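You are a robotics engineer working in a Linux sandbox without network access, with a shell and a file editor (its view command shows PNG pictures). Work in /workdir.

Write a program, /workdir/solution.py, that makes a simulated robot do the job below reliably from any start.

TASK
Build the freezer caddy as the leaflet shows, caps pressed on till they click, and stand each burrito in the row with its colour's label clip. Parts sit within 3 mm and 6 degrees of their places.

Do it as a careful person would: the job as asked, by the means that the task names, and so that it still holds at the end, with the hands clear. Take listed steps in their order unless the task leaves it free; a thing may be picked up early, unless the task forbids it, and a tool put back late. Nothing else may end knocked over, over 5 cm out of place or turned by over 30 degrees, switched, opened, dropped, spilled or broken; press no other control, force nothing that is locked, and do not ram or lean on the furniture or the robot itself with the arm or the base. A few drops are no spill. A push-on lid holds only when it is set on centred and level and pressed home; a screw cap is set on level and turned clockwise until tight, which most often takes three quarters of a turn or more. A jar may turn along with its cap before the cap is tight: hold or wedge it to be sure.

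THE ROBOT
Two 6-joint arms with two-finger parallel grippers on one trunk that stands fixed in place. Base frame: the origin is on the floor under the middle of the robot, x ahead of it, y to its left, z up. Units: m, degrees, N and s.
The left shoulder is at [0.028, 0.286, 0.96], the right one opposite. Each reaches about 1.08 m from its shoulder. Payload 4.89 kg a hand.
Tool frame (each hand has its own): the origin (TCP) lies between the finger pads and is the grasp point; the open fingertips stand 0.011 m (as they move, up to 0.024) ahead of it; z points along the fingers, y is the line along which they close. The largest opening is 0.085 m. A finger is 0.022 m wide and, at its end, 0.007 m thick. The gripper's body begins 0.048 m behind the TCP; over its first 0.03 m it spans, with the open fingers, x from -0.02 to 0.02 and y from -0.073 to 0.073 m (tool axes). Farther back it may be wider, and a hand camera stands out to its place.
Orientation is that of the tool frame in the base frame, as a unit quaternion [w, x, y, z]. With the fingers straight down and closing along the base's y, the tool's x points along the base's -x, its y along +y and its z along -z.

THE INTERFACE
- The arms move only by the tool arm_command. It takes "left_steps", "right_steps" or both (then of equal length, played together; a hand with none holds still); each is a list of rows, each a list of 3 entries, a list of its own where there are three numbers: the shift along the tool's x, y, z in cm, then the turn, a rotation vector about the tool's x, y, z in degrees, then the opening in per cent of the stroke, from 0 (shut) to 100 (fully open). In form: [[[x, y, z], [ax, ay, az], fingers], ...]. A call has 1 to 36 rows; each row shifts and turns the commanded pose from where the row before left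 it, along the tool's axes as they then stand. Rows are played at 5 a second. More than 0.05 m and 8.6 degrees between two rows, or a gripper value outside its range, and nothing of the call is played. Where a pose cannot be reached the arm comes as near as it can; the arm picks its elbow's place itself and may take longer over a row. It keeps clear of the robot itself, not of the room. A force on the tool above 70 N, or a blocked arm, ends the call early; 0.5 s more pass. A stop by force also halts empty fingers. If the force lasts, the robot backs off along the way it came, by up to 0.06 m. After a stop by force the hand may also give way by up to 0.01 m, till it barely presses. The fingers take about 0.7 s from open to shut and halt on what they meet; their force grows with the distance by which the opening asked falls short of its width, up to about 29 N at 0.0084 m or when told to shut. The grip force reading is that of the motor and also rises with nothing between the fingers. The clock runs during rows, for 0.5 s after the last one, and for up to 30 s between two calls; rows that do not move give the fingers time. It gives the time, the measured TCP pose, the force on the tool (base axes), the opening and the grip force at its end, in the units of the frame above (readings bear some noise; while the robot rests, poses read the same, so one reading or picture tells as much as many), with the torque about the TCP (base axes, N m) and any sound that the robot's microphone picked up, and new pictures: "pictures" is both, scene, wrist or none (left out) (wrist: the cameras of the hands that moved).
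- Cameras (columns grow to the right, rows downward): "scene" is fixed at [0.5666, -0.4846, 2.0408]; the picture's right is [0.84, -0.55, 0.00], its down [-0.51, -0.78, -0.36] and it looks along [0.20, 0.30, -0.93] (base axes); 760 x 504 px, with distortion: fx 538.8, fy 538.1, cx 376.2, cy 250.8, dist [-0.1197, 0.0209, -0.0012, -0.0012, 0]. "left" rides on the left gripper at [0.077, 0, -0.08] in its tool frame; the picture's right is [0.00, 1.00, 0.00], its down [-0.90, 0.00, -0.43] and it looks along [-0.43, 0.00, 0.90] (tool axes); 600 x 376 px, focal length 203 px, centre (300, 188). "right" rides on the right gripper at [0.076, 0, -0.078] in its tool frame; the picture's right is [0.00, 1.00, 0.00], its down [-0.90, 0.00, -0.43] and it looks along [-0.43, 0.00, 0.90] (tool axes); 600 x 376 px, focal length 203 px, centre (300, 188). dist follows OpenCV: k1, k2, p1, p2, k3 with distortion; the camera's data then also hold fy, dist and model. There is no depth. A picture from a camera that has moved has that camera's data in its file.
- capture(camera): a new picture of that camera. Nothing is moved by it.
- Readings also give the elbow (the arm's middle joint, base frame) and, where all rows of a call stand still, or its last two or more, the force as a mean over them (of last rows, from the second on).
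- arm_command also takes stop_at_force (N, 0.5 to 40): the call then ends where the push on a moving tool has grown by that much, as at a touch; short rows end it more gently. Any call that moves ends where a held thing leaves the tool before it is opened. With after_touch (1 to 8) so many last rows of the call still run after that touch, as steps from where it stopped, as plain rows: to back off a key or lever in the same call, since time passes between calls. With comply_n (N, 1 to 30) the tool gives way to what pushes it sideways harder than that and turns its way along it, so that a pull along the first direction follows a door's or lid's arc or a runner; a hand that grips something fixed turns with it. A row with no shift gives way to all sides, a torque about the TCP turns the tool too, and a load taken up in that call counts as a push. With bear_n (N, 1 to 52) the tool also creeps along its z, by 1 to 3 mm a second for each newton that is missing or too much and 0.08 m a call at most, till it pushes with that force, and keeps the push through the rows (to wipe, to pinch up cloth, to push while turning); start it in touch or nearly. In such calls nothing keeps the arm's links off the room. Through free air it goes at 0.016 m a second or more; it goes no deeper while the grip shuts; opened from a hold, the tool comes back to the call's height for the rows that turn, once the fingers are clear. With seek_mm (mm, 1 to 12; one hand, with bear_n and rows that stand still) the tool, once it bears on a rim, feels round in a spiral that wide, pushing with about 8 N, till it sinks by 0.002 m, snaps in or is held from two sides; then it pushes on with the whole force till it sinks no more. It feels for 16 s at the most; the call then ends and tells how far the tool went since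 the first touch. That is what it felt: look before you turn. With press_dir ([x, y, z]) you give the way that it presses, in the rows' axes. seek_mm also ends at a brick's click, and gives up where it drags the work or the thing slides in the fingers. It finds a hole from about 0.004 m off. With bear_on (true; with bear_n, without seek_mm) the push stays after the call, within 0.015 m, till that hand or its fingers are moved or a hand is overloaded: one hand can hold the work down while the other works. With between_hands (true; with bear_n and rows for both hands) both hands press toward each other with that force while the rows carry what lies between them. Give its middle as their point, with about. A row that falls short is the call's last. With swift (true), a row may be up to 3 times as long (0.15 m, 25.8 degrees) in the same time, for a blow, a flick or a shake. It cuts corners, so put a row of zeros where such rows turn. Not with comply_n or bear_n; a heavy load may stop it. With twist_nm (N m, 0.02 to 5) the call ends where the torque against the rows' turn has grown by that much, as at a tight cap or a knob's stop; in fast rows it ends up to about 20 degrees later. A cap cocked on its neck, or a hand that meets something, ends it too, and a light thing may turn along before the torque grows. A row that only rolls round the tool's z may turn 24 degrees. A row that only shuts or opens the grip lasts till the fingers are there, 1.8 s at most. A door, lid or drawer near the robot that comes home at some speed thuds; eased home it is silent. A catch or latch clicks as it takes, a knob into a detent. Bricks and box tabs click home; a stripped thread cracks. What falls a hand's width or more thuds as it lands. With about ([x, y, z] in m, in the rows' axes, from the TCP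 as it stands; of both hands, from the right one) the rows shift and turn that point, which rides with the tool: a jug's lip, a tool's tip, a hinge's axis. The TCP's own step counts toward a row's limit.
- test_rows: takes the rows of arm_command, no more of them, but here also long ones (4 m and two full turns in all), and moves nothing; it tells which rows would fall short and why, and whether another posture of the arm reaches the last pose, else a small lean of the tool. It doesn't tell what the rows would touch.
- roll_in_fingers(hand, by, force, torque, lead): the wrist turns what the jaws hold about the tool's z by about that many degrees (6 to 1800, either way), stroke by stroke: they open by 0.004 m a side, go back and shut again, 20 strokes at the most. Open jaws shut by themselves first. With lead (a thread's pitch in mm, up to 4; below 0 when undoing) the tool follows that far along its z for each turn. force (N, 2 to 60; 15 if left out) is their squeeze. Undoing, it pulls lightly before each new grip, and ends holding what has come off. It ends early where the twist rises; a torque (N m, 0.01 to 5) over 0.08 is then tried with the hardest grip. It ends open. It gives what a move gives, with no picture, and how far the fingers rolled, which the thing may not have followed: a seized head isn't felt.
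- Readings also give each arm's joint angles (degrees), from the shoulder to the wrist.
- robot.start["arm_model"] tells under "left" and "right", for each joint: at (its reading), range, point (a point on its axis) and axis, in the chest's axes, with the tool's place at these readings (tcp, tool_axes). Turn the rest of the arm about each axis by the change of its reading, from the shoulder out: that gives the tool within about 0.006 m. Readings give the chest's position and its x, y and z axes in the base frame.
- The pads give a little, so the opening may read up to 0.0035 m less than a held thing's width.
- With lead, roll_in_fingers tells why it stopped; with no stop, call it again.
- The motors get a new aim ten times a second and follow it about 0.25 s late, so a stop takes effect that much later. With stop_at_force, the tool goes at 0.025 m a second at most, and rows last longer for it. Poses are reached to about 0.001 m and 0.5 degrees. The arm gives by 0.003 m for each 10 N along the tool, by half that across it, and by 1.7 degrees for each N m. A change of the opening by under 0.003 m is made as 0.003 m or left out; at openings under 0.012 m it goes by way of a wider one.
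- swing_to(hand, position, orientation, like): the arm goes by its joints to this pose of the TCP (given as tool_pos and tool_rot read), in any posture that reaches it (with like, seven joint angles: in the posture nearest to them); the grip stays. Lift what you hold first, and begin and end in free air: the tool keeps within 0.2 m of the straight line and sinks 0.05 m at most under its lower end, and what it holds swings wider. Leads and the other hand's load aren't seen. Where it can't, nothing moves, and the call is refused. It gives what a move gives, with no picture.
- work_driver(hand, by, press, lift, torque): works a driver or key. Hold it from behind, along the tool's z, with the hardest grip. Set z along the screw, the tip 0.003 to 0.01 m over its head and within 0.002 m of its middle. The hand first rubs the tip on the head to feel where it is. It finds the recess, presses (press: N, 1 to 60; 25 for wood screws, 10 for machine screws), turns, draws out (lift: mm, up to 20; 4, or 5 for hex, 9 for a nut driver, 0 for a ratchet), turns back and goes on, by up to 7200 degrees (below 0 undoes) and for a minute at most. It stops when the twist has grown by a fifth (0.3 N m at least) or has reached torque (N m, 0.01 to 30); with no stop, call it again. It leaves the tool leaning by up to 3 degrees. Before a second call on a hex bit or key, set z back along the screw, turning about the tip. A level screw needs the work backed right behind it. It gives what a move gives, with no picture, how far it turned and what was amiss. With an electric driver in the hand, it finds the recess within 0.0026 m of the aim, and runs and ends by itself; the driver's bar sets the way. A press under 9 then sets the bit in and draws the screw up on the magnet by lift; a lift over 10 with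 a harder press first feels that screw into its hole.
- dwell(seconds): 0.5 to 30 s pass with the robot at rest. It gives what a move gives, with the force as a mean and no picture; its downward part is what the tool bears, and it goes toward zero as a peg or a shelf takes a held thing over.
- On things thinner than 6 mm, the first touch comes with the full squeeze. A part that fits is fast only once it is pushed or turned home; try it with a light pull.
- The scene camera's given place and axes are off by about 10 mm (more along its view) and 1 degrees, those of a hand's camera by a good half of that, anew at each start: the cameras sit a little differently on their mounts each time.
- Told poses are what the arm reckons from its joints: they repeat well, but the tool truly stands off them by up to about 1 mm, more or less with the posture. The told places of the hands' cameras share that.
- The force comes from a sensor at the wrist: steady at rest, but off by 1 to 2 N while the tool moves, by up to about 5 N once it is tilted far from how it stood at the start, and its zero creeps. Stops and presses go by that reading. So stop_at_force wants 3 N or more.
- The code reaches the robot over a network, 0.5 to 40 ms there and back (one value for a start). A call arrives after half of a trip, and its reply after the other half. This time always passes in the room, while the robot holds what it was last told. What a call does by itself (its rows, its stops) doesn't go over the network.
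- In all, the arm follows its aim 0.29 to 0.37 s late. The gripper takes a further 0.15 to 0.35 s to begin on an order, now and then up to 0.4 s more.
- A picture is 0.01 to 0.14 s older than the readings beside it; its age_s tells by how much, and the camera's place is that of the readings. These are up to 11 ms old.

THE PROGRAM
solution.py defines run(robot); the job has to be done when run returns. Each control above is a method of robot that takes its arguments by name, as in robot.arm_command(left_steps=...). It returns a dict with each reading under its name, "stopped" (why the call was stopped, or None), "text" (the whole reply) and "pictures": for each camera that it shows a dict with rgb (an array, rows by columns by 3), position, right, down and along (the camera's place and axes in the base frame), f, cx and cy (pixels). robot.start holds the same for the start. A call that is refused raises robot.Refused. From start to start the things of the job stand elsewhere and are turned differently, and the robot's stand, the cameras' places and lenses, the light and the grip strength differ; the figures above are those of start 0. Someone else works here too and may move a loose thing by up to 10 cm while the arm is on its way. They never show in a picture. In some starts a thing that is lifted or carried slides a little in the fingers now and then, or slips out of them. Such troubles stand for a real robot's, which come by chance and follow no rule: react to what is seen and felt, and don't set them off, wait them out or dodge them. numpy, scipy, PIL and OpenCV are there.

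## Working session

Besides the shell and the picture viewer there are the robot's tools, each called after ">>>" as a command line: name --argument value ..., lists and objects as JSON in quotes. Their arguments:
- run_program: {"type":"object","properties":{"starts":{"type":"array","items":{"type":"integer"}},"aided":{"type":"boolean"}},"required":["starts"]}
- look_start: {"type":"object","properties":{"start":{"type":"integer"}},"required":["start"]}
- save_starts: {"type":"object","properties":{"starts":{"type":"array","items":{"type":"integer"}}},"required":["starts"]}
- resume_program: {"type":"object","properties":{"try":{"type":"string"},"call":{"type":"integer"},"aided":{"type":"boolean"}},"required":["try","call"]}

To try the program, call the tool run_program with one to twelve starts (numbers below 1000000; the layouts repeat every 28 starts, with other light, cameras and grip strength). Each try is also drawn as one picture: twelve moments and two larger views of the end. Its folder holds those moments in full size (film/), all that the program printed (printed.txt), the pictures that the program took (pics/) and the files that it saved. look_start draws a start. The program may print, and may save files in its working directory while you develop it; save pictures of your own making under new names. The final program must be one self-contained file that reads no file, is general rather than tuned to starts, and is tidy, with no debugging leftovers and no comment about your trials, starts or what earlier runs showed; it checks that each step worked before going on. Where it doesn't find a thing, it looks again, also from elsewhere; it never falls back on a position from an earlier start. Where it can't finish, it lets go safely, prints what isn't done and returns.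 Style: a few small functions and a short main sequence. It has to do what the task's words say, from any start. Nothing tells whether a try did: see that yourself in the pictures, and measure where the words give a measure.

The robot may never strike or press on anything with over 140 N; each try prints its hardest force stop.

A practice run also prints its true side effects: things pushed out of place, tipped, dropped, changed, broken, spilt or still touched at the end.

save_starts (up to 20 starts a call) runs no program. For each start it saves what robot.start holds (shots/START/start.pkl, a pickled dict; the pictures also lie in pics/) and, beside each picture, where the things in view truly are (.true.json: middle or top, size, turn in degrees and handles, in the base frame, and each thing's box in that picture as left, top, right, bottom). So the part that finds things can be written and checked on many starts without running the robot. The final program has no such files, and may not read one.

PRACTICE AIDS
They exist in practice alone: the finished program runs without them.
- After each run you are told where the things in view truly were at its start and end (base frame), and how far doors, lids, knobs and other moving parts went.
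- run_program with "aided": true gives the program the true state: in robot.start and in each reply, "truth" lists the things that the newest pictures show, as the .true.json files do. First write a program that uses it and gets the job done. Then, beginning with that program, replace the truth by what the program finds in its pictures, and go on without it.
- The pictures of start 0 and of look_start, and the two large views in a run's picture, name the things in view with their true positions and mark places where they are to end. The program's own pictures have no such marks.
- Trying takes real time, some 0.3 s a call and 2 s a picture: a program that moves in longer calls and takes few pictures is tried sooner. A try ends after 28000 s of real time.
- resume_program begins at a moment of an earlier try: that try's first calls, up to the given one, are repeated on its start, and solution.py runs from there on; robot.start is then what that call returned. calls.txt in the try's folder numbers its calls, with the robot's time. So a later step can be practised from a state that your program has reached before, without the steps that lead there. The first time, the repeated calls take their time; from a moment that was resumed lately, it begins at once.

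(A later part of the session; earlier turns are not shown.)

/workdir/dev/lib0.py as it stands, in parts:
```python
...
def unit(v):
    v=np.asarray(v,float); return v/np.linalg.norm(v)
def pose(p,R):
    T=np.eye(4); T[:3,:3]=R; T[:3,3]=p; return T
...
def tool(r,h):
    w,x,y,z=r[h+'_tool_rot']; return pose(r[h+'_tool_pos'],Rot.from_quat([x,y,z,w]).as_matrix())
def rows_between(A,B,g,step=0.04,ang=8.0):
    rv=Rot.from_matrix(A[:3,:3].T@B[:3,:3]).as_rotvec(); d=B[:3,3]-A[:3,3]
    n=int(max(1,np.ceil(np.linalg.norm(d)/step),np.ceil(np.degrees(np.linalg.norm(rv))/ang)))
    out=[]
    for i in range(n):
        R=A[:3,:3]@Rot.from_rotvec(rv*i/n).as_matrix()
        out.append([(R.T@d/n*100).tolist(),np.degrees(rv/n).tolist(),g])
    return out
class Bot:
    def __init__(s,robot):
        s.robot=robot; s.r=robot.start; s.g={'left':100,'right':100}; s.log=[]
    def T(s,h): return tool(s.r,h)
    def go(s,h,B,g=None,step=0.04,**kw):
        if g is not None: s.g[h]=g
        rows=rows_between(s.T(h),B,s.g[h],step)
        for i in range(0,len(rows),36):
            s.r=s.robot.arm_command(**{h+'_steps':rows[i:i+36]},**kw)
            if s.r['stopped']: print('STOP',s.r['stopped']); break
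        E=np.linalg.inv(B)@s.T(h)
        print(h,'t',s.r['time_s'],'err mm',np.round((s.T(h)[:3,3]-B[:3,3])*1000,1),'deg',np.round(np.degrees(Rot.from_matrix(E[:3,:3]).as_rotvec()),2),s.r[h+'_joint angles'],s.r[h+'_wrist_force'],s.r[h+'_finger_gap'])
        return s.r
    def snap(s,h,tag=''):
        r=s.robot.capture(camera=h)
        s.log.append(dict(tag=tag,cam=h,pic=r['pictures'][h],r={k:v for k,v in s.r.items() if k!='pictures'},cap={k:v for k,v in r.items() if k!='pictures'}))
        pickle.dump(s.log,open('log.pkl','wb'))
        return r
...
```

```bash
cd /workdir/runs/004_start3; ls . pics film; grep -v "^\[{" printed.txt | cut -c1-250; cat calls.txt | cut -c1-200 | head -20
```

```text
.:
calls.txt
film
film.png
log.pkl
pics
printed.txt
solution.py

film:
00_0s.png
01_6s.png
02_6s.png
03_12s.png
04_17s.png
05_17s.png
06_23s.png
07_23s.png
08_28s.png
09_36s.png
10_36s.png
11_37s.png

pics:
000_left.json
000_left.png
000_right.json
000_right.png
000_scene.json
000_scene.png
002_right.json
002_right.png
004_right.json
004_right.png
007_right.json
007_right.png
009_right.json
009_right.png
011_right.json
011_right.png
014_right.json
014_right.png
016_right.json
016_right.png
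018_right.json
018_right.png
021_right.json
021_right.png
023_right.json
023_right.png
025_right.json
025_right.png
028_right.json
028_right.png
030_right.json
030_right.png
035_left.json
035_left.png
037_left.json
037_left.png
039_left.json
039_left.png
042_left.json
042_left.png
dict_keys(['stopped', 'text', 'time_s', 'left_tool_pos', 'left_tool_rot', 'left_wrist_force', 'left_wrist_torque', 'left_finger_gap', 'left_finger_force', 'left_joint angles', 'left_elbow', 'right_tool_pos', 'right_tool_rot', 'right_wrist_force', 'ri
right t 2.5 err mm [-0.3 -0.1 -0.3] deg [ 0.07  0.02 -0.02] [23.4, 41.5, 0.0, 33.4, 84.8, 91.1, 5.4] [0.4, -1.0, 1.0] 0.0853
taken
right t 4.8 err mm [-0.1 -0.2  0.8] deg [-0.13 -0.07  0.16] [19.4, 50.7, 0.0, 25.9, 106.7, 90.6, 1.4] [1.2, -1.7, 1.3] 0.0853
right t 6.0 err mm [-20.1  -7.2  -0.9] deg [0.04 1.47 0.09] [19.4, 62.6, 0.0, 4.9, 101.1, 90.8, 1.2] [1.6, -2.2, 1.5] 0.0853
right t 7.8 err mm [  24.1 -141.4   -1.5] deg [-0.04  1.2   0.09] [20.0, 64.0, 0.0, 2.3, 100.1, 91.1, 1.7] [0.4, -1.5, 1.9] 0.0853
right t 9.4 err mm [ 11.3 -56.4  30.4] deg [-0.19  0.07  0.2 ] [25.7, 68.5, 0.0, 1.2, 104.3, 94.3, 6.5] [1.2, -1.8, 2.2] 0.0853
right t 11.6 err mm [-0.   0.4  0.5] deg [ 0.28  0.17 -0.18] [19.5, 57.3, 0.0, 27.9, 120.0, 91.1, 1.1] [1.4, -1.8, 1.5] 0.0853
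right t 13.3 err mm [ 49.6 -18.6   2.4] deg [  0.11 -11.73  -0.05] [24.0, 65.6, 0.0, 1.2, 78.5, 91.3, 5.8] [0.8, -1.6, 0.9] 0.0853
right t 14.6 err mm [-0.3 -0.2  0.2] deg [-0.36  0.06 -0.06] [20.4, 48.8, 0.0, 37.9, 86.6, 89.7, 2.4] [0.2, -0.1, 0.1] 0.0853
right t 16.8 err mm [ 0.1 -1.1  0.6] deg [ 0.13  0.13 -0.12] [20.4, 55.7, 0.0, 30.0, 100.6, 90.8, 2.2] [0.7, -0.9, 0.9] 0.0853
right t 19.3 err mm [ 0.6  1.4 -0.3] deg [-0.19 -0.26 -0.19] [10.6, 45.3, 0.0, 43.0, 88.5, 89.8, -7.7] [0.5, -0.5, 0.0] 0.0853
right t 21.3 err mm [-0.8 -1.5 -0.8] deg [0.39 0.3  0.18] [10.7, 49.1, 0.0, 40.5, 99.3, 89.1, -7.0] [0.5, -0.7, 0.6] 0.0853
right t 23.0 err mm [ 0.9 -0.4  3.1] deg [-0.48 -0.66  0.28] [19.4, 36.1, 0.0, 64.0, 100.7, 89.5, 1.7] [3.5, -3.6, 7.2] 0.0848
right t 24.3 err mm [-0.3 -1.7  5.5] deg [ 0.04 -0.23 -0.19] [27.4, 37.8, 0.0, 63.7, 101.8, 90.1, 9.2] [3.3, -7.1, 16.7] 0.0797
right t 26.6 err mm [ 1.   2.4 -6.1] deg [0.27 0.51 0.05] [10.5, 11.5, 0.0, 75.5, 86.5, 90.3, -7.5] [0.2, -0.2, 0.1] 0.0853
left t 28.4 err mm [ 0.  -0.1 -0.5] deg [-0.11 -0.02  0.05] [2.4, 8.9, 0.0, 85.2, 94.1, 90.1, 20.4] [0.0, -0.7, -0.4] 0.0853
left t 29.6 err mm [0.4 0.3 0.6] deg [0.08 0.24 0.05] [1.6, 13.0, 0.0, 92.0, 104.9, 89.9, 19.6] [0.1, 0.5, 0.3] 0.0853
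left t 30.9 err mm [-0.8  0.1  0.6] deg [-0.16 -0.01 -0.  ] [0.5, 18.5, 0.0, 89.4, 117.3, 93.2, 18.2] [-0.3, -0.4, 1.0] 0.0853
left t 33.3 err mm [0.9 1.1 0.6] deg [ 0.17 -0.32 -0.19] [11.2, 30.0, 0.0, 69.7, 100.1, 90.0, 29.3] [0.6, 0.5, -0.2] 0.0853
left t 36.5 err mm [ 0.1 -0.7 -1.1] deg [-0.02  0.11 -0.06] [-16.8, 7.9, 0.0, 101.4, 109.2, 90.0, 1.3] [0.1, 0.1, 0.3] 0.0853
1 2.5 s arm_command
2 2.5 s capture
3 4.8 s arm_command
4 4.9 s capture
5 6.0 s arm_command
6 6.1 s capture
7 7.8 s arm_command
8 7.8 s capture
9 9.4 s arm_command
10 9.5 s capture
11 11.6 s arm_command
12 11.7 s capture
13 13.3 s arm_command
14 13.3 s capture
15 14.6 s arm_command
16 14.6 s capture
17 16.8 s arm_command
18 16.8 s capture
19 19.3 s arm_command
20 19.4 s capture
```

View /workdir/runs/004_start3/film.png

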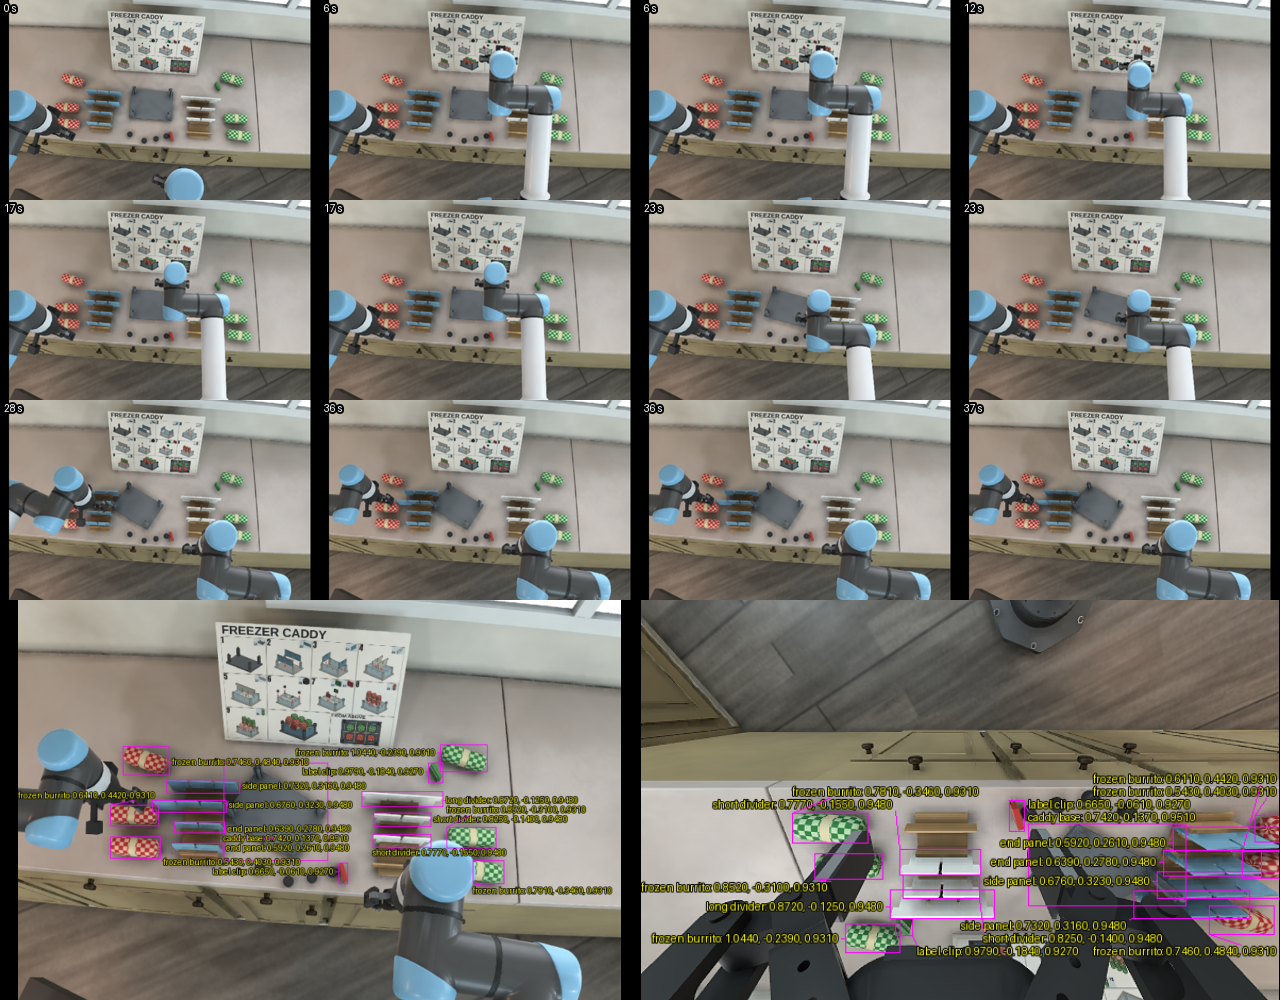

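```bash
cd /workdir; cat > dev/mont.py <<'E'
import sys,cv2,numpy as np
def mont(files,out,cols=2,scale=1.0,flip=True):
    ims=[]
    for f in files:
        im=cv2.imread(f) if isinstance(f,str) else f
        if flip and im.shape[1]==600: im=im[::-1,::-1].copy()
        im=cv2.resize(im,None,fx=scale,fy=scale,interpolation=cv2.INTER_CUBIC)
        if isinstance(f,str): cv2.putText(im,f.split('/')[-1][:-4],(5,18),0,0.6,(0,255,255),2)
        ims.append(im)
    H=max(i.shape[0] for i in ims); W=max(i.shape[1] for i in ims)
    ims=[np.pad(i,((0,H-i.shape[0]),(0,W-i.shape[1]),(0,0))) for i in ims]
    while len(ims)%cols: ims.append(ims[0]*0)
    cv2.imwrite(out,np.vstack([np.hstack(ims[i:i+cols]) for i in range(0,len(ims),cols)]))
if __name__=='__main__':
    mont(sys.argv[4:],sys.argv[1],int(sys.argv[2]),float(sys.argv[3]))
E
P=runs/004_start3/pics; python3 dev/mont.py v/a.png 2 1.4 $P/0{07,14,18,21,23,25}_right.png;  python3 dev/mont.py v/b.png 2 1.4 $P/0{28,30}_right.png $P/0{35,37,39,42}_left.png
```

```text
(no output)
```

View /workdir/v/a.png

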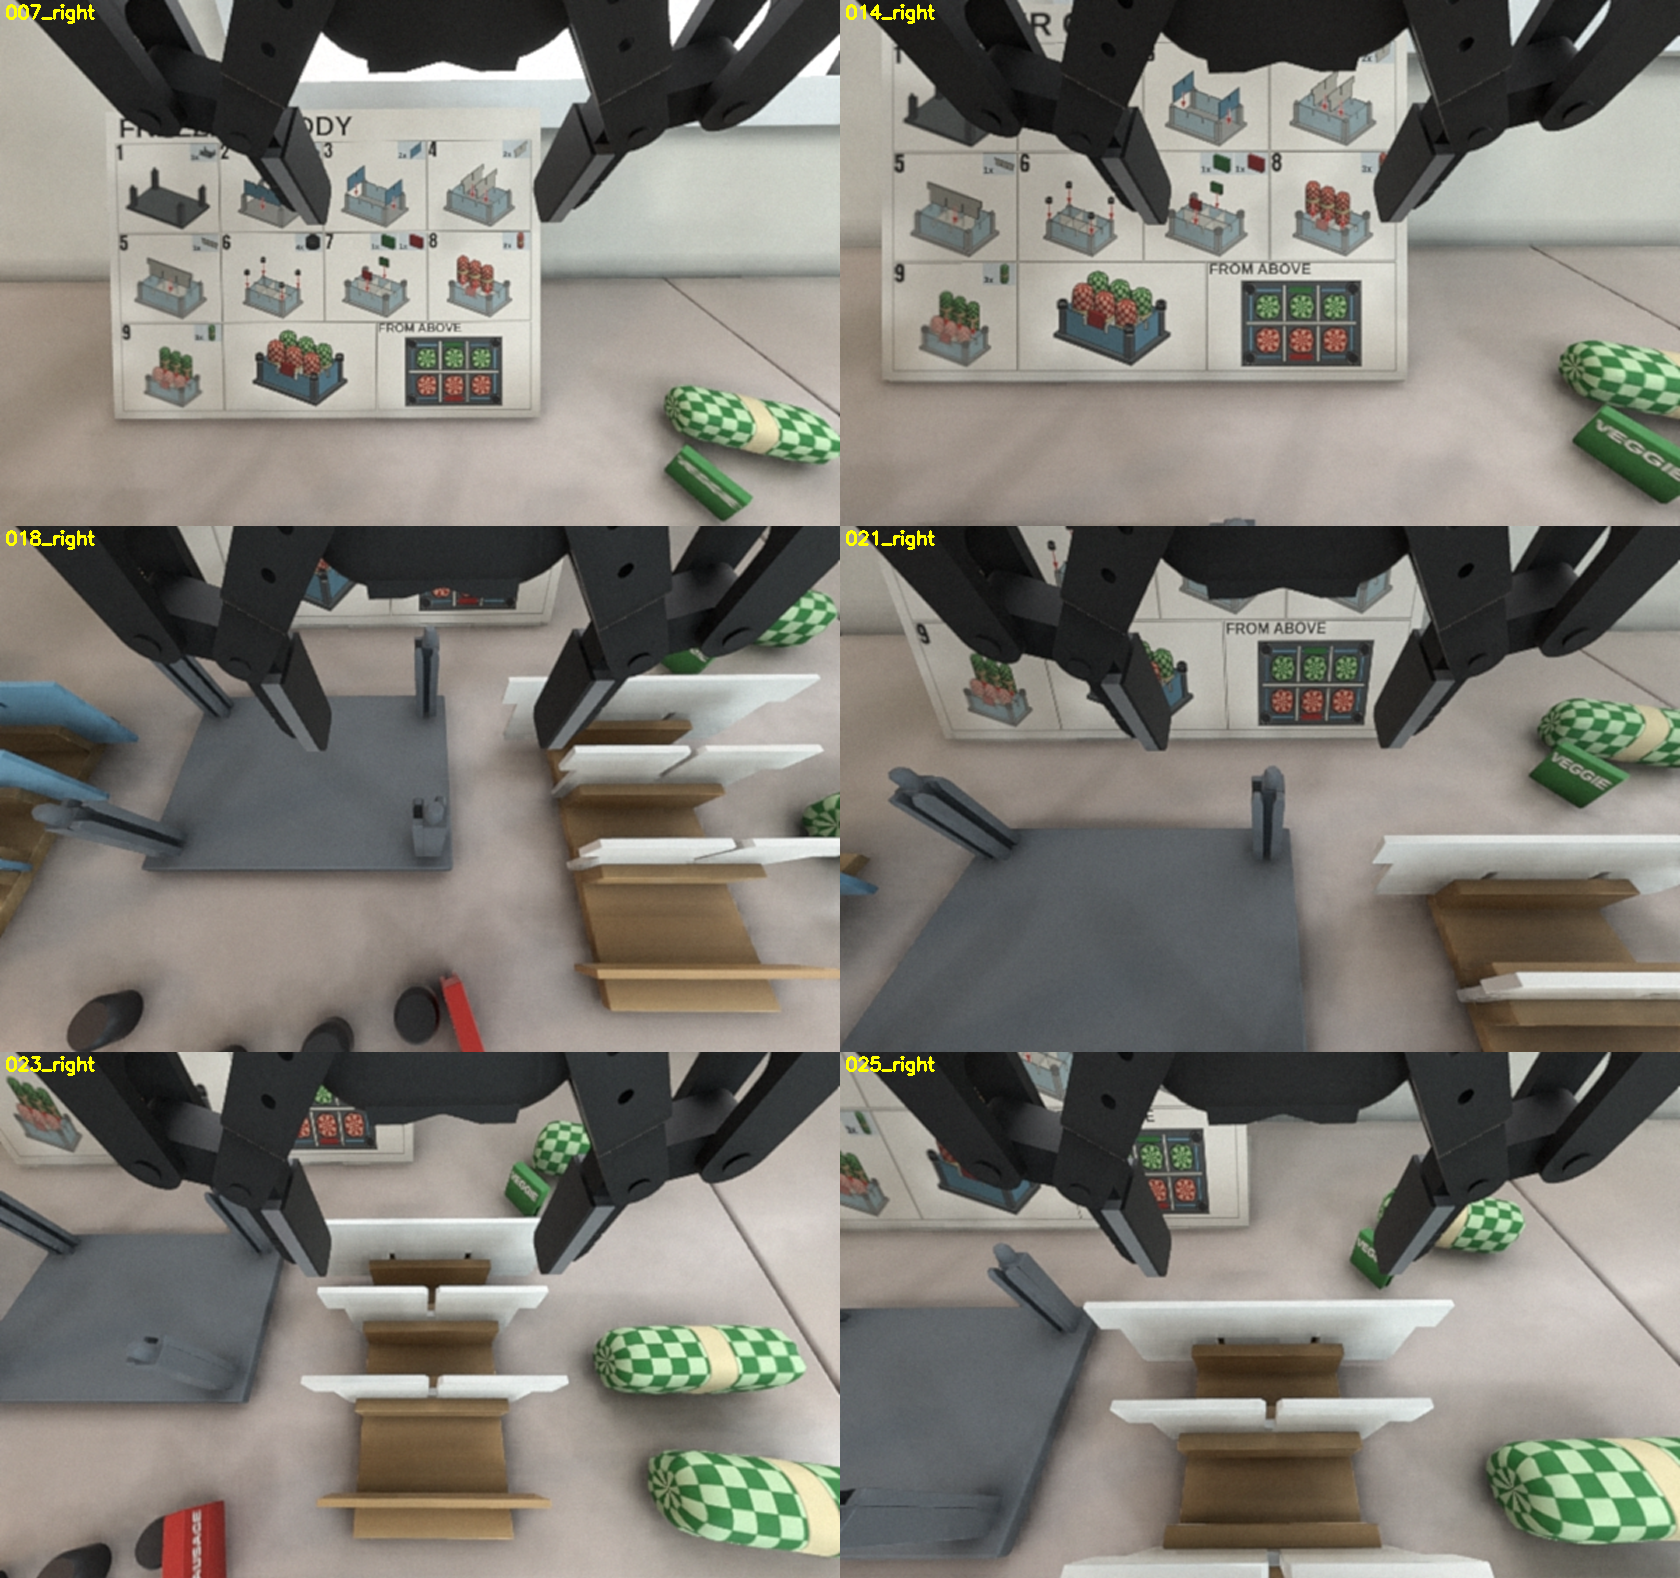

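View /workdir/v/b.png

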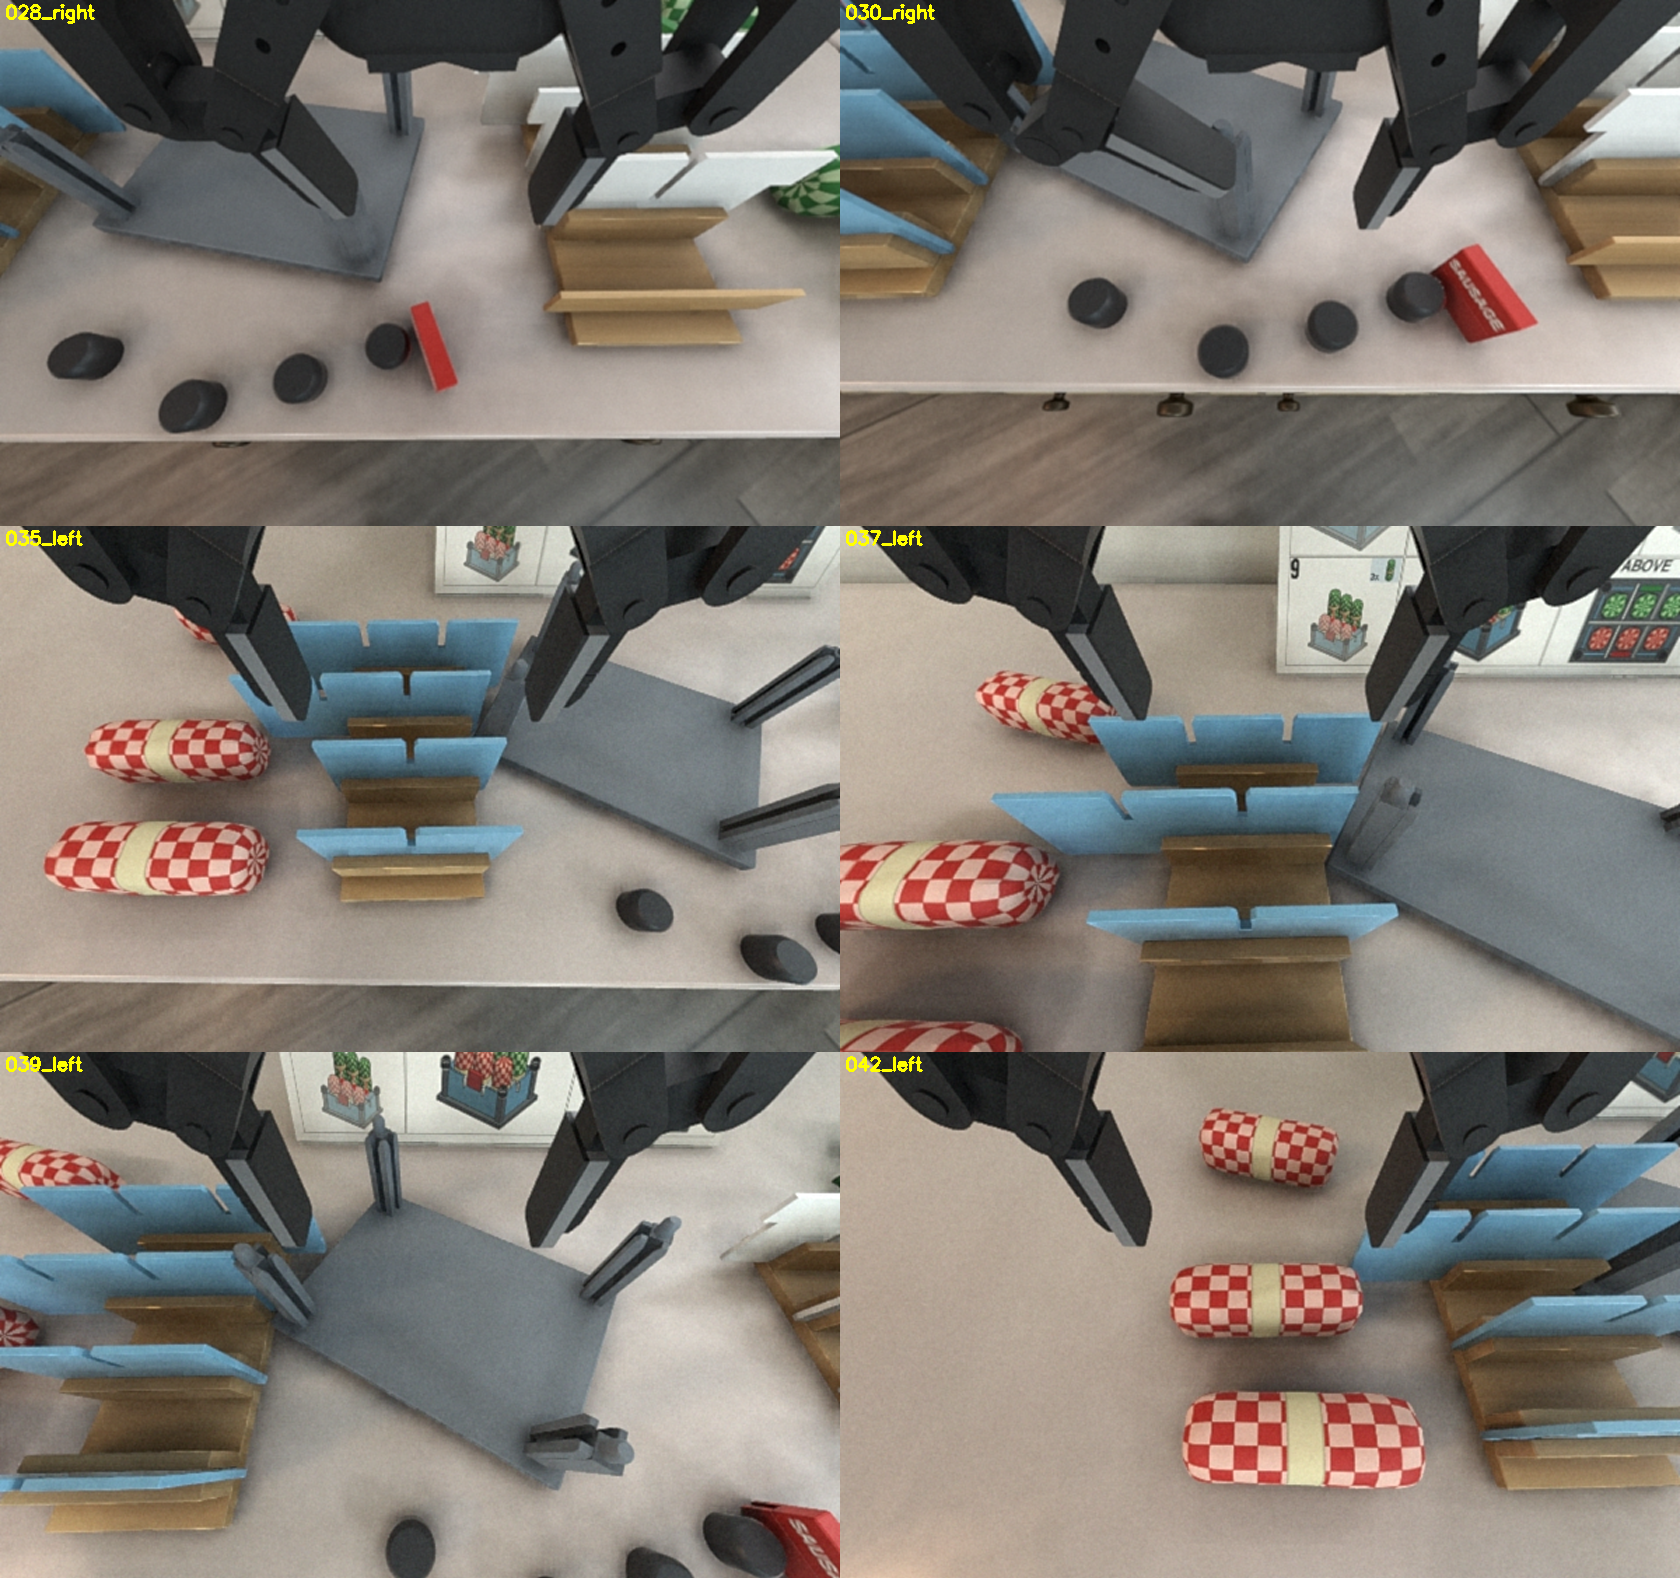

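```bash
cd /workdir/dev; cat > kin.py <<'E'
UPPER,FORE,WRIST,SIDE,HAND=0.425,0.392,0.1,0.134,0.242
def ik(h,T):
    """joint angles (deg) and stretch margin (m) for tool poses T (...,4,4)"""
    s=1 if h=='left' else -1
    z=T[...,:3,2]; W=T[...,:3,3]-HAND*z-np.array([0.06,s*0.42,0.96])
    d=np.hypot(W[...,0],W[...,1]); hd=np.arctan2(W[...,1],W[...,0])+s*np.arcsin(SIDE/d)
    r=np.stack([np.cos(hd),np.sin(hd),0*hd],-1); n=np.stack([-np.sin(hd),np.cos(hd),0*hd],-1)
    a=np.cross(z,n); a/=np.linalg.norm(a,axis=-1,keepdims=True)
    P=W-WRIST*a; pr=(P*r).sum(-1); pz=P[...,2]; L=np.hypot(pr,pz)
    q3=np.arccos(np.clip((L*L-UPPER**2-FORE**2)/(2*UPPER*FORE),-1,1))
    q2=np.arctan2(pr,pz)-np.arctan2(FORE*np.sin(q3),UPPER+FORE*np.cos(q3))
    q4=q2+q3-np.arctan2(-a[...,2],(a*r).sum(-1))
    q5=np.arccos(-s*(z*n).sum(-1))
    x=T[...,:3,0]; q6=s*np.arctan2((np.cross(z,-a)*x).sum(-1),(-a*x).sum(-1))*-1
    return np.degrees(np.stack([-s*hd,q2,q3,q4,q5,q6],-1)),UPPER+FORE-L
E
cat > t1.py <<'E'
exec(open('lib0.py').read()); exec(open('kin.py').read())
L=pickle.load(open('../runs/004_start3/log.pkl','rb'))
for l in L:
    h=l['cam']; q,m=ik(h,tool(l['r'],h)); print(h,np.round(q,1),np.round(m,4),l['r'][h+'_joint angles'])
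print(L[0]['cap']); print({k:v for k,v in L[3]['pic'].items() if k!='rgb'})
for l in L:
    h=l['cam']; T=tool(l['r'],h); p=l['pic']
    C=pose(p['position'],np.column_stack([p['right'],p['down'],p['along']])); E=np.linalg.inv(T)@C
    print(h,np.round(E[:3,3]*1000,2),np.round(np.degrees(Rot.from_matrix(E[:3,:3]).as_rotvec()),2),p['age_s'])
E
python3 t1.py | cut -c1-400; grep -n "fall\|short" ../runs/004_start3/printed.txt | cut -c1-100 | head
```

```text
right [23.4 41.5 33.4 84.8 91.   5.3] 0.0345 [23.4, 41.5, 0.0, 33.4, 84.8, 91.1, 5.4]
right [ 19.4  50.7  25.9 106.7  90.6   1.4] 0.0208 [19.4, 50.7, 0.0, 25.9, 106.7, 90.6, 1.4]
right [ 19.4  62.8   4.5 100.8  90.8   1.3] 0.0006 [19.4, 62.6, 0.0, 4.9, 101.1, 90.8, 1.2]
right [20.  65.1  0.  98.9 91.1  1.7] -0.0001 [20.0, 64.0, 0.0, 2.3, 100.1, 91.1, 1.7]
right [ 25.7  67.7   2.8 105.2  94.2   6.6] 0.0003 [25.7, 68.5, 0.0, 1.2, 104.3, 94.3, 6.5]
right [ 19.5  57.3  28.  120.1  91.2   1.1] 0.0243 [19.5, 57.3, 0.0, 27.9, 120.0, 91.1, 1.1]
right [24.  65.1  2.5 79.2 91.3  5.8] 0.0002 [24.0, 65.6, 0.0, 1.2, 78.5, 91.3, 5.8]
right [20.4 48.7 38.1 86.8 89.6  2.4] 0.0446 [20.4, 48.8, 0.0, 37.9, 86.6, 89.7, 2.4]
right [ 20.4  55.7  30.1 100.6  90.7   2.2] 0.028 [20.4, 55.7, 0.0, 30.0, 100.6, 90.8, 2.2]
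right [10.5 45.3 43.  88.5 89.8 -7.6] 0.0566 [10.6, 45.3, 0.0, 43.0, 88.5, 89.8, -7.7]
right [10.7 49.2 40.4 99.2 89.2 -7. ] 0.0501 [10.7, 49.1, 0.0, 40.5, 99.3, 89.1, -7.0]
right [ 19.4  36.1  64.2 100.9  89.5   1.7] 0.1245 [19.4, 36.1, 0.0, 64.0, 100.7, 89.5, 1.7]
right [ 27.4  37.8  63.8 101.8  90.1   9.2] 0.1232 [27.4, 37.8, 0.0, 63.7, 101.8, 90.1, 9.2]
left [  1.6  13.   91.9 104.7  89.8  19.5] 0.2485 [1.6, 13.0, 0.0, 92.0, 104.9, 89.9, 19.6]
left [  0.5  18.5  89.5 117.4  93.3  18.3] 0.2362 [0.5, 18.5, 0.0, 89.4, 117.3, 93.2, 18.2]
left [ 11.2  30.   69.7 100.1  90.   29.4] 0.1463 [11.2, 30.0, 0.0, 69.7, 100.1, 90.0, 29.3]
left [-16.8   7.9 101.5 109.2  90.    1.3] 0.2992 [-16.8, 7.9, 0.0, 101.4, 109.2, 90.0, 1.3]
{'stopped': None, 'text': 'taken', 'taken': '', 'truth': [{'name': 'caddy base', 'centre': [0.775, 0.08, 0.951], 'size': [0.2, 0.144, 0.081], 'yaw': -72.0, 'tilt': 0, 'foot_top_z': [0.91, 0.991]}, {'name': 'side panel', 'centre': [0.687, 0.288, 0.948], 'size': [0.161, 0.004, 0.06], 'yaw': -72.0, 'tilt': 0, 'foot_top_z': [0.918, 0.978]}, {'name': 'end panel', 'centre': [0.592, 0.258, 0.948], 'size'
{'position': array([ 0.814 , -0.004 ,  1.1817]), 'right': array([-0.3087,  0.9511,  0.0019]), 'down': array([0.4857, 0.1559, 0.8601]), 'along': array([ 0.8178,  0.2664, -0.51  ]), 'f': 203.3, 'cx': 300.0, 'cy': 188.0, 'age_s': 0.052}
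right [ 76.67   0.11 -79.08] [-19.98 -19.99  88.46] 0.037
right [ 7.671e+01 -3.000e-02 -7.943e+01] [-20.05 -19.99  88.43] 0.028
right [ 76.63  -0.23 -79.7 ] [-20.12 -20.01  88.33] 0.051
right [ 7.691e+01 -7.000e-02 -7.941e+01] [-20.06 -19.99  88.37] 0.052
right [ 76.73  -0.1  -78.96] [-19.96 -19.9   88.36] 0.024
right [ 76.76  -0.46 -79.48] [-20.03 -19.92  88.43] 0.026
right [ 76.56  -0.22 -79.42] [-20.   -19.92  88.38] 0.041
right [ 76.1   -0.38 -79.43] [-19.87 -19.96  88.35] 0.036
right [ 7.660e+01  6.000e-02 -7.932e+01] [-20.01 -19.97  88.4 ] 0.038
right [ 76.38  -0.1  -79.35] [-20.04 -19.97  88.33] 0.039
right [ 76.39  -0.15 -79.21] [-20.11 -19.94  88.44] 0.03
right [ 76.41  -0.15 -79.88] [-19.96 -19.83  88.38] 0.029
right [ 76.79   0.13 -79.3 ] [-20.04 -19.95  88.36] 0.028
left [ 76.66   0.54 -80.07] [-20.1  -20.02  88.31] 0.03
left [ 76.13   1.13 -79.95] [-19.99 -19.98  88.38] 0.049
left [ 76.3    0.67 -80.43] [-19.99 -19.99  88.39] 0.05
left [ 76.09   0.38 -80.45] [-19.98 -19.96  88.33] 0.027
2:[{'name': 'caddy base', 'centre': [0.775, 0.08, 0.951], 'size': [0.2, 0.144, 0.081], 'yaw': -72.0,
17:[{'name': 'caddy base', 'centre': [0.742, 0.137, 0.952], 'size': [0.2, 0.144, 0.081], 'yaw': -101
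```

```bash
cd /workdir/dev; python3 - <<'E'
s=open('lib0.py').read()
s=s[:s.index('class Bot')]
s+='''
exec_marker=0
STILL=[[0,0,0],[0,0,0]]
class Bot:
    def __init__(s,robot):
        s.robot=robot; s.r=robot.start; s.g={'left':100,'right':100}; s.log=[]
    def T(s,h): return tool(s.r,h)
    def go(s,h,B,g=None,step=0.04,settle=2,**kw):
        q,m=ik(h,B)
        if m<0.004 or abs(q[5])>172: print('UNREACH',h,q,m); return None
        if g is not None: s.g[h]=g
        rows=rows_between(s.T(h),B,s.g[h],step)+[STILL+[s.g[h]]]*settle
        for i in range(0,len(rows),36):
            s.r=s.robot.arm_command(**{h+'_steps':rows[i:i+36]},**kw)
            if s.r['stopped']: print('STOP',s.r['stopped']); break
        E=np.linalg.inv(B)@s.T(h)
        print(h,'t',s.r['time_s'],'err mm',np.round((s.T(h)[:3,3]-B[:3,3])*1000,1),'deg',np.round(np.degrees(Rot.from_matrix(E[:3,:3]).as_rotvec()),2),s.r[h+'_joint angles'],s.r[h+'_wrist_force'],s.r[h+'_finger_gap'],s.r[h+'_finger_force'])
        return s.r
    def grip(s,h,g,n=4):
        s.g[h]=g; s.r=s.robot.arm_command(**{h+'_steps':[STILL+[g]]*n})
        print('grip',h,g,s.r[h+'_finger_gap'],s.r[h+'_finger_force'],s.r[h+'_wrist_force'],s.r[h+'_tool_pos'])
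    def snap(s,h,tag=''):
        r=s.robot.capture(camera=h)
        s.log.append(dict(tag=tag,cam=h,pic=r['pictures'][h],r={k:v for k,v in s.r.items() if k!='pictures'},truth=r.get('truth')))
        return r
    def save(s): pickle.dump(s.log,open('log.pkl','wb'))
CAM=pose([0.077,0,-0.08],np.column_stack([[0,1,0],[-0.9027,0,-0.4303],[-0.4303,0,0.9027]]))
def aim(target,dist,d,fingers,off=12):
    """tool pose: camera sees target at dist along d, off degrees from its axis away from the fingers"""
    d=unit(d); dn=unit(np.asarray(fingers,float)-d*(d@fingers)); o=np.radians(off)
    al=d*np.cos(o)+dn*np.sin(o); dn=dn*np.cos(o)-d*np.sin(o)
    return pose(np.asarray(target)-d*dist,np.column_stack([np.cross(dn,al),dn,al]))@np.linalg.inv(CAM)
def rz(a): return Rot.from_euler('z',a,degrees=True).as_matrix()
Z=np.array([0,0,1.])
def ori(head,tilt=0,side=0):
    """tool with the camera behind (opposite head, deg), fingers tilted toward head"""
    return rz(head)@Rot.from_euler('xy',[side,-tilt],degrees=True).as_matrix()@np.diag([-1.,1,-1])
'''
open('lib0.py','w').write(s)
E
cat > e2.py <<'E'
def run(robot):
    b=Bot(robot)
    c=np.array([0.775,0.08,0.91]); a=np.radians(18)
    U=np.array([np.sin(a),-np.cos(a),0]); V=np.array([np.cos(a),np.sin(a),0])
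    P=lambda u,v,z:c+u*U+v*V+z*Z
    def view(h,T,tag):
        if b.go(h,T) is not None: b.snap(h,tag)
    for h,sg in (('right',1),('left',-1)):
        b.go(h,pose(P(sg*0.05,-0.1,0.22),ori(18)))
        for hd,t,u,v,z in [(18,0,0.0,-0.02,0.13),(18+sg*60,0,0.0,-0.02,0.13),(18+sg*120,0,0.0,-0.02,0.13),(18+sg*90,30,-sg*0.05,0,0.15),(18,25,0,0.03,0.15),(18,-20,0,-0.07,0.15),(18-sg*60,0,0.0,-0.02,0.13),(18-sg*110,0,0.0,-0.02,0.13)]:
            view(h,pose(P(u,v,z),ori(hd,t)),'cal')
        b.go(h,pose(P(0,-0.04,0.16),ori(18)))
        if h=='right':
            for hd,t,u,v,z in [(18,0,0.084,0.0,0.112),(18,0,0.084,-0.03,0.112),(18,20,0.084,0.06,0.115),(108,0,0.03,-0.056,0.112),(108,25,-0.084,-0.056,0.115),(108,40,-0.11,-0.056,0.115),(108,40,-0.11,0.0,0.115)]:
                view(h,pose(P(u,v,z),ori(hd,t)),'post')
            b.go(h,pose(P(0,-0.04,0.2),ori(18)))
        b.go(h,pose([0.5,-sg*0.3,1.2],ori(0)))
    spot=np.array([0.62,0.0,1.12])
    def show(h,o,p,head,g0,tag,depth,views):
        sg=1 if h=='left' else -1
        R=ori(head)
        b.go(h,pose(p+Z*0.12,R),g=g0); b.go(h,pose(p+Z*0.04,R)); b.snap(h,tag+' pre')
        b.go(h,pose(p,R),step=0.02); b.grip(h,0,5); b.snap(h,tag+' grasp')
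        b.go(h,pose(p+Z*0.12,R),step=0.02); b.snap(h,tag+' held')
        b.go(h,pose(spot,ori(0)))
        for d,dist in views:
            T=aim(spot-Z*depth,dist,[d[0],sg*d[1],d[2]],[1,0,0.0],8)
            Tb=T.copy(); Tb[:3,3]-=T[:3,2]*0.08
            b.go(o,Tb); view(o,T,tag+' shown'); b.go(o,Tb)
        b.go(o,pose([0.5,-sg*0.3,1.2],ori(0)))
        b.go(h,pose(p+Z*0.12,R)); b.go(h,pose(p+Z*0.0005,R),step=0.02); b.grip(h,g0); b.go(h,pose(p+Z*0.12,R))
    show('left','right',P(-0.225,0.031,0.058),-72,25,'side',0.02,[((-0.5,1,-0.1),0.15)])
    show('left','right',P(-0.225,-0.119,0.058),-72,25,'end',0.02,[((-0.5,1,-0.1),0.13)])
    b.go('left',pose([0.5,0.3,1.2],ori(0)))
    b.save()
E
cat lib0.py kin.py e2.py > ../solution.py; cat > t2.py <<'E'
exec(open('lib0.py').read()); exec(open('kin.py').read())
spot=np.array([0.62,0.0,1.12])
for d in [(-0.5,1,-0.1),(0,1,-0.1),(0.3,1,-0.2),(0,1,-0.4),(0.5,1,0)]:
  for fg in ([1,0,0.],[-1,0,0.],[0,0,1.],[0,0,-1.]):
    T=aim(spot-Z*0.02,0.15,d,np.array(fg),8); print(d,fg,np.round(T[:3,3],3),np.round(T[:3,2],2),np.round(ik('right',T)[0]))
E
python3 t2.py
```

```text
(-0.5, 1, -0.1) [1, 0, 0.0] [ 0.687 -0.023  1.102] [-0.69  0.72 -0.07] [  6.  72.   0. -11.  38. -81.]
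(-0.5, 1, -0.1) [-1, 0, 0.0] [ 0.598 -0.067  1.107] [-0.16  0.98 -0.1 ] [ -2.  22.  88.  48.  12. 118.]
(-0.5, 1, -0.1) [0, 0, 1.0] [ 0.641 -0.041  1.154] [-0.41  0.83 -0.38] [   4.   32.   59.   48.   32. -138.]
(-0.5, 1, -0.1) [0, 0, -1.0] [ 0.644 -0.049  1.055] [-0.44  0.87  0.21] [  2.  58.  45. -14.  27. -25.]
(0, 1, -0.1) [1, 0, 0.0] [ 0.669 -0.05   1.105] [-0.3   0.95 -0.09] [  1.  39.  61.  28.  18. -71.]
(0, 1, -0.1) [-1, 0, 0.0] [ 0.571 -0.05   1.105] [ 0.3   0.95 -0.09] [   1.   25.  119.  216.   19. -108.]
(0, 1, -0.1) [0, 0, 1.0] [ 0.62  -0.045  1.154] [ 0.    0.92 -0.39] [  2.  13.  97. 114.  23. -85.]
(0, 1, -0.1) [0, 0, -1.0] [ 0.62  -0.055  1.056] [0.   0.98 0.2 ] [ -1.  51.  72. -54.  12. -87.]
(0.3, 1, -0.2) [1, 0, 0.0] [ 0.653 -0.061  1.112] [-0.02  0.98 -0.2 ] [ -1.  20.  97. 106.  12. -11.]
(0.3, 1, -0.2) [-1, 0, 0.0] [ 0.558 -0.034  1.107] [ 0.56  0.81 -0.16] [   8.   18.  126.  220.   44. -106.]
(0.3, 1, -0.2) [0, 0, 1.0] [ 0.608 -0.039  1.158] [ 0.25  0.84 -0.47] [  5.   8. 106. 149.  35. -50.]
(0.3, 1, -0.2) [0, 0, -1.0] [ 0.603 -0.056  1.061] [0.29 0.95 0.12] [  -0.   44.  103.  258.   18. -159.]
(0, 1, -0.4) [1, 0, 0.0] [ 0.669 -0.047  1.119] [-0.3   0.89 -0.35] [  2.  31.  67.  61.  26. -33.]
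(0, 1, -0.4) [-1, 0, 0.0] [ 0.571 -0.047  1.119] [ 0.3   0.89 -0.35] [   3.    9.  119.  173.   30. -138.]
(0, 1, -0.4) [0, 0, 1.0] [ 0.62  -0.029  1.165] [ 0.    0.77 -0.63] [  7.  13.  87. 109.  40. -79.]
(0, 1, -0.4) [0, 0, -1.0] [ 0.62  -0.065  1.073] [ 0.    1.   -0.08] [ -2.  20. 105.  99.   5.  64.]
(0.5, 1, 0) [1, 0, 0.0] [ 0.642 -0.067  1.1  ] [0.16 0.99 0.  ] [ -2.  40.  97. 227.   7.  90.]
(0.5, 1, 0) [-1, 0, 0.0] [ 0.553 -0.023  1.1  ] [0.7  0.72 0.  ] [ 15.  25. 126. 241.  59. -90.]
(0.5, 1, 0) [0, 0, 1.0] [ 0.597 -0.045  1.149] [ 0.43  0.85 -0.3 ] [  4.  11. 116. 186.  35. -27.]
(0.5, 1, 0) [0, 0, -1.0] [ 0.597 -0.045  1.051] [0.43 0.85 0.3 ] [   4.   49.  104.  274.   35. -153.]
```

```bash
cd /workdir/dev; python3 - <<'E'
s=open('e2.py').read()
s=s[:s.index('    spot=')]
s+='''    spot=np.array([0.70,0.0,1.14])
    def show(h,o,p,head,g0,tag,depth,views):
        sg=1 if h=='left' else -1
        R=ori(head)
        b.go(h,pose(p+Z*0.12,R),g=g0); b.go(h,pose(p+Z*0.04,R)); b.snap(h,tag+' pre')
        b.go(h,pose(p,R),step=0.02); b.grip(h,0,5); b.snap(h,tag+' grasp')
        b.go(h,pose(p+Z*0.12,R),step=0.02); b.snap(h,tag+' held')
        for hd,tl,dz,dist in views:
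            b.go(h,pose(spot,ori(sg*hd,0,sg*tl)))
            T=aim(spot-Z*depth,dist,[0.82,sg*0.574,dz],Z,6)
            Tb=T.copy(); Tb[:3,3]-=T[:3,2]*0.08
            b.go(o,Tb); view(o,T,tag+' shown'); b.go(o,Tb)
        b.go(o,pose([0.5,-sg*0.3,1.2],ori(0)))
        b.go(h,pose(p+Z*0.12,R)); b.go(h,pose(p+Z*0.0005,R),step=0.02); b.grip(h,g0); b.go(h,pose(p+Z*0.12,R))
    show('left','right',P(-0.225,0.031,0.058),-72,25,'side',0.02,[(-55,0,0,0.15)])
    show('left','right',P(-0.225,-0.119,0.058),-72,25,'end',0.02,[(-55,0,0,0.15)])
    b.go('left',pose([0.5,0.3,1.2],ori(0)))
    show('right','left',P(0.225,0.030,0.058),108,25,'long',0.02,[(-55,0,0,0.15)])
    show('right','left',P(0.225,-0.070,0.058),108,25,'short',0.02,[(-55,0,0,0.15)])
    b.save()
'''
open('e2.py','w').write(s)
E
cat lib0.py kin.py e2.py > ../solution.py
```

```text
(no output)
```

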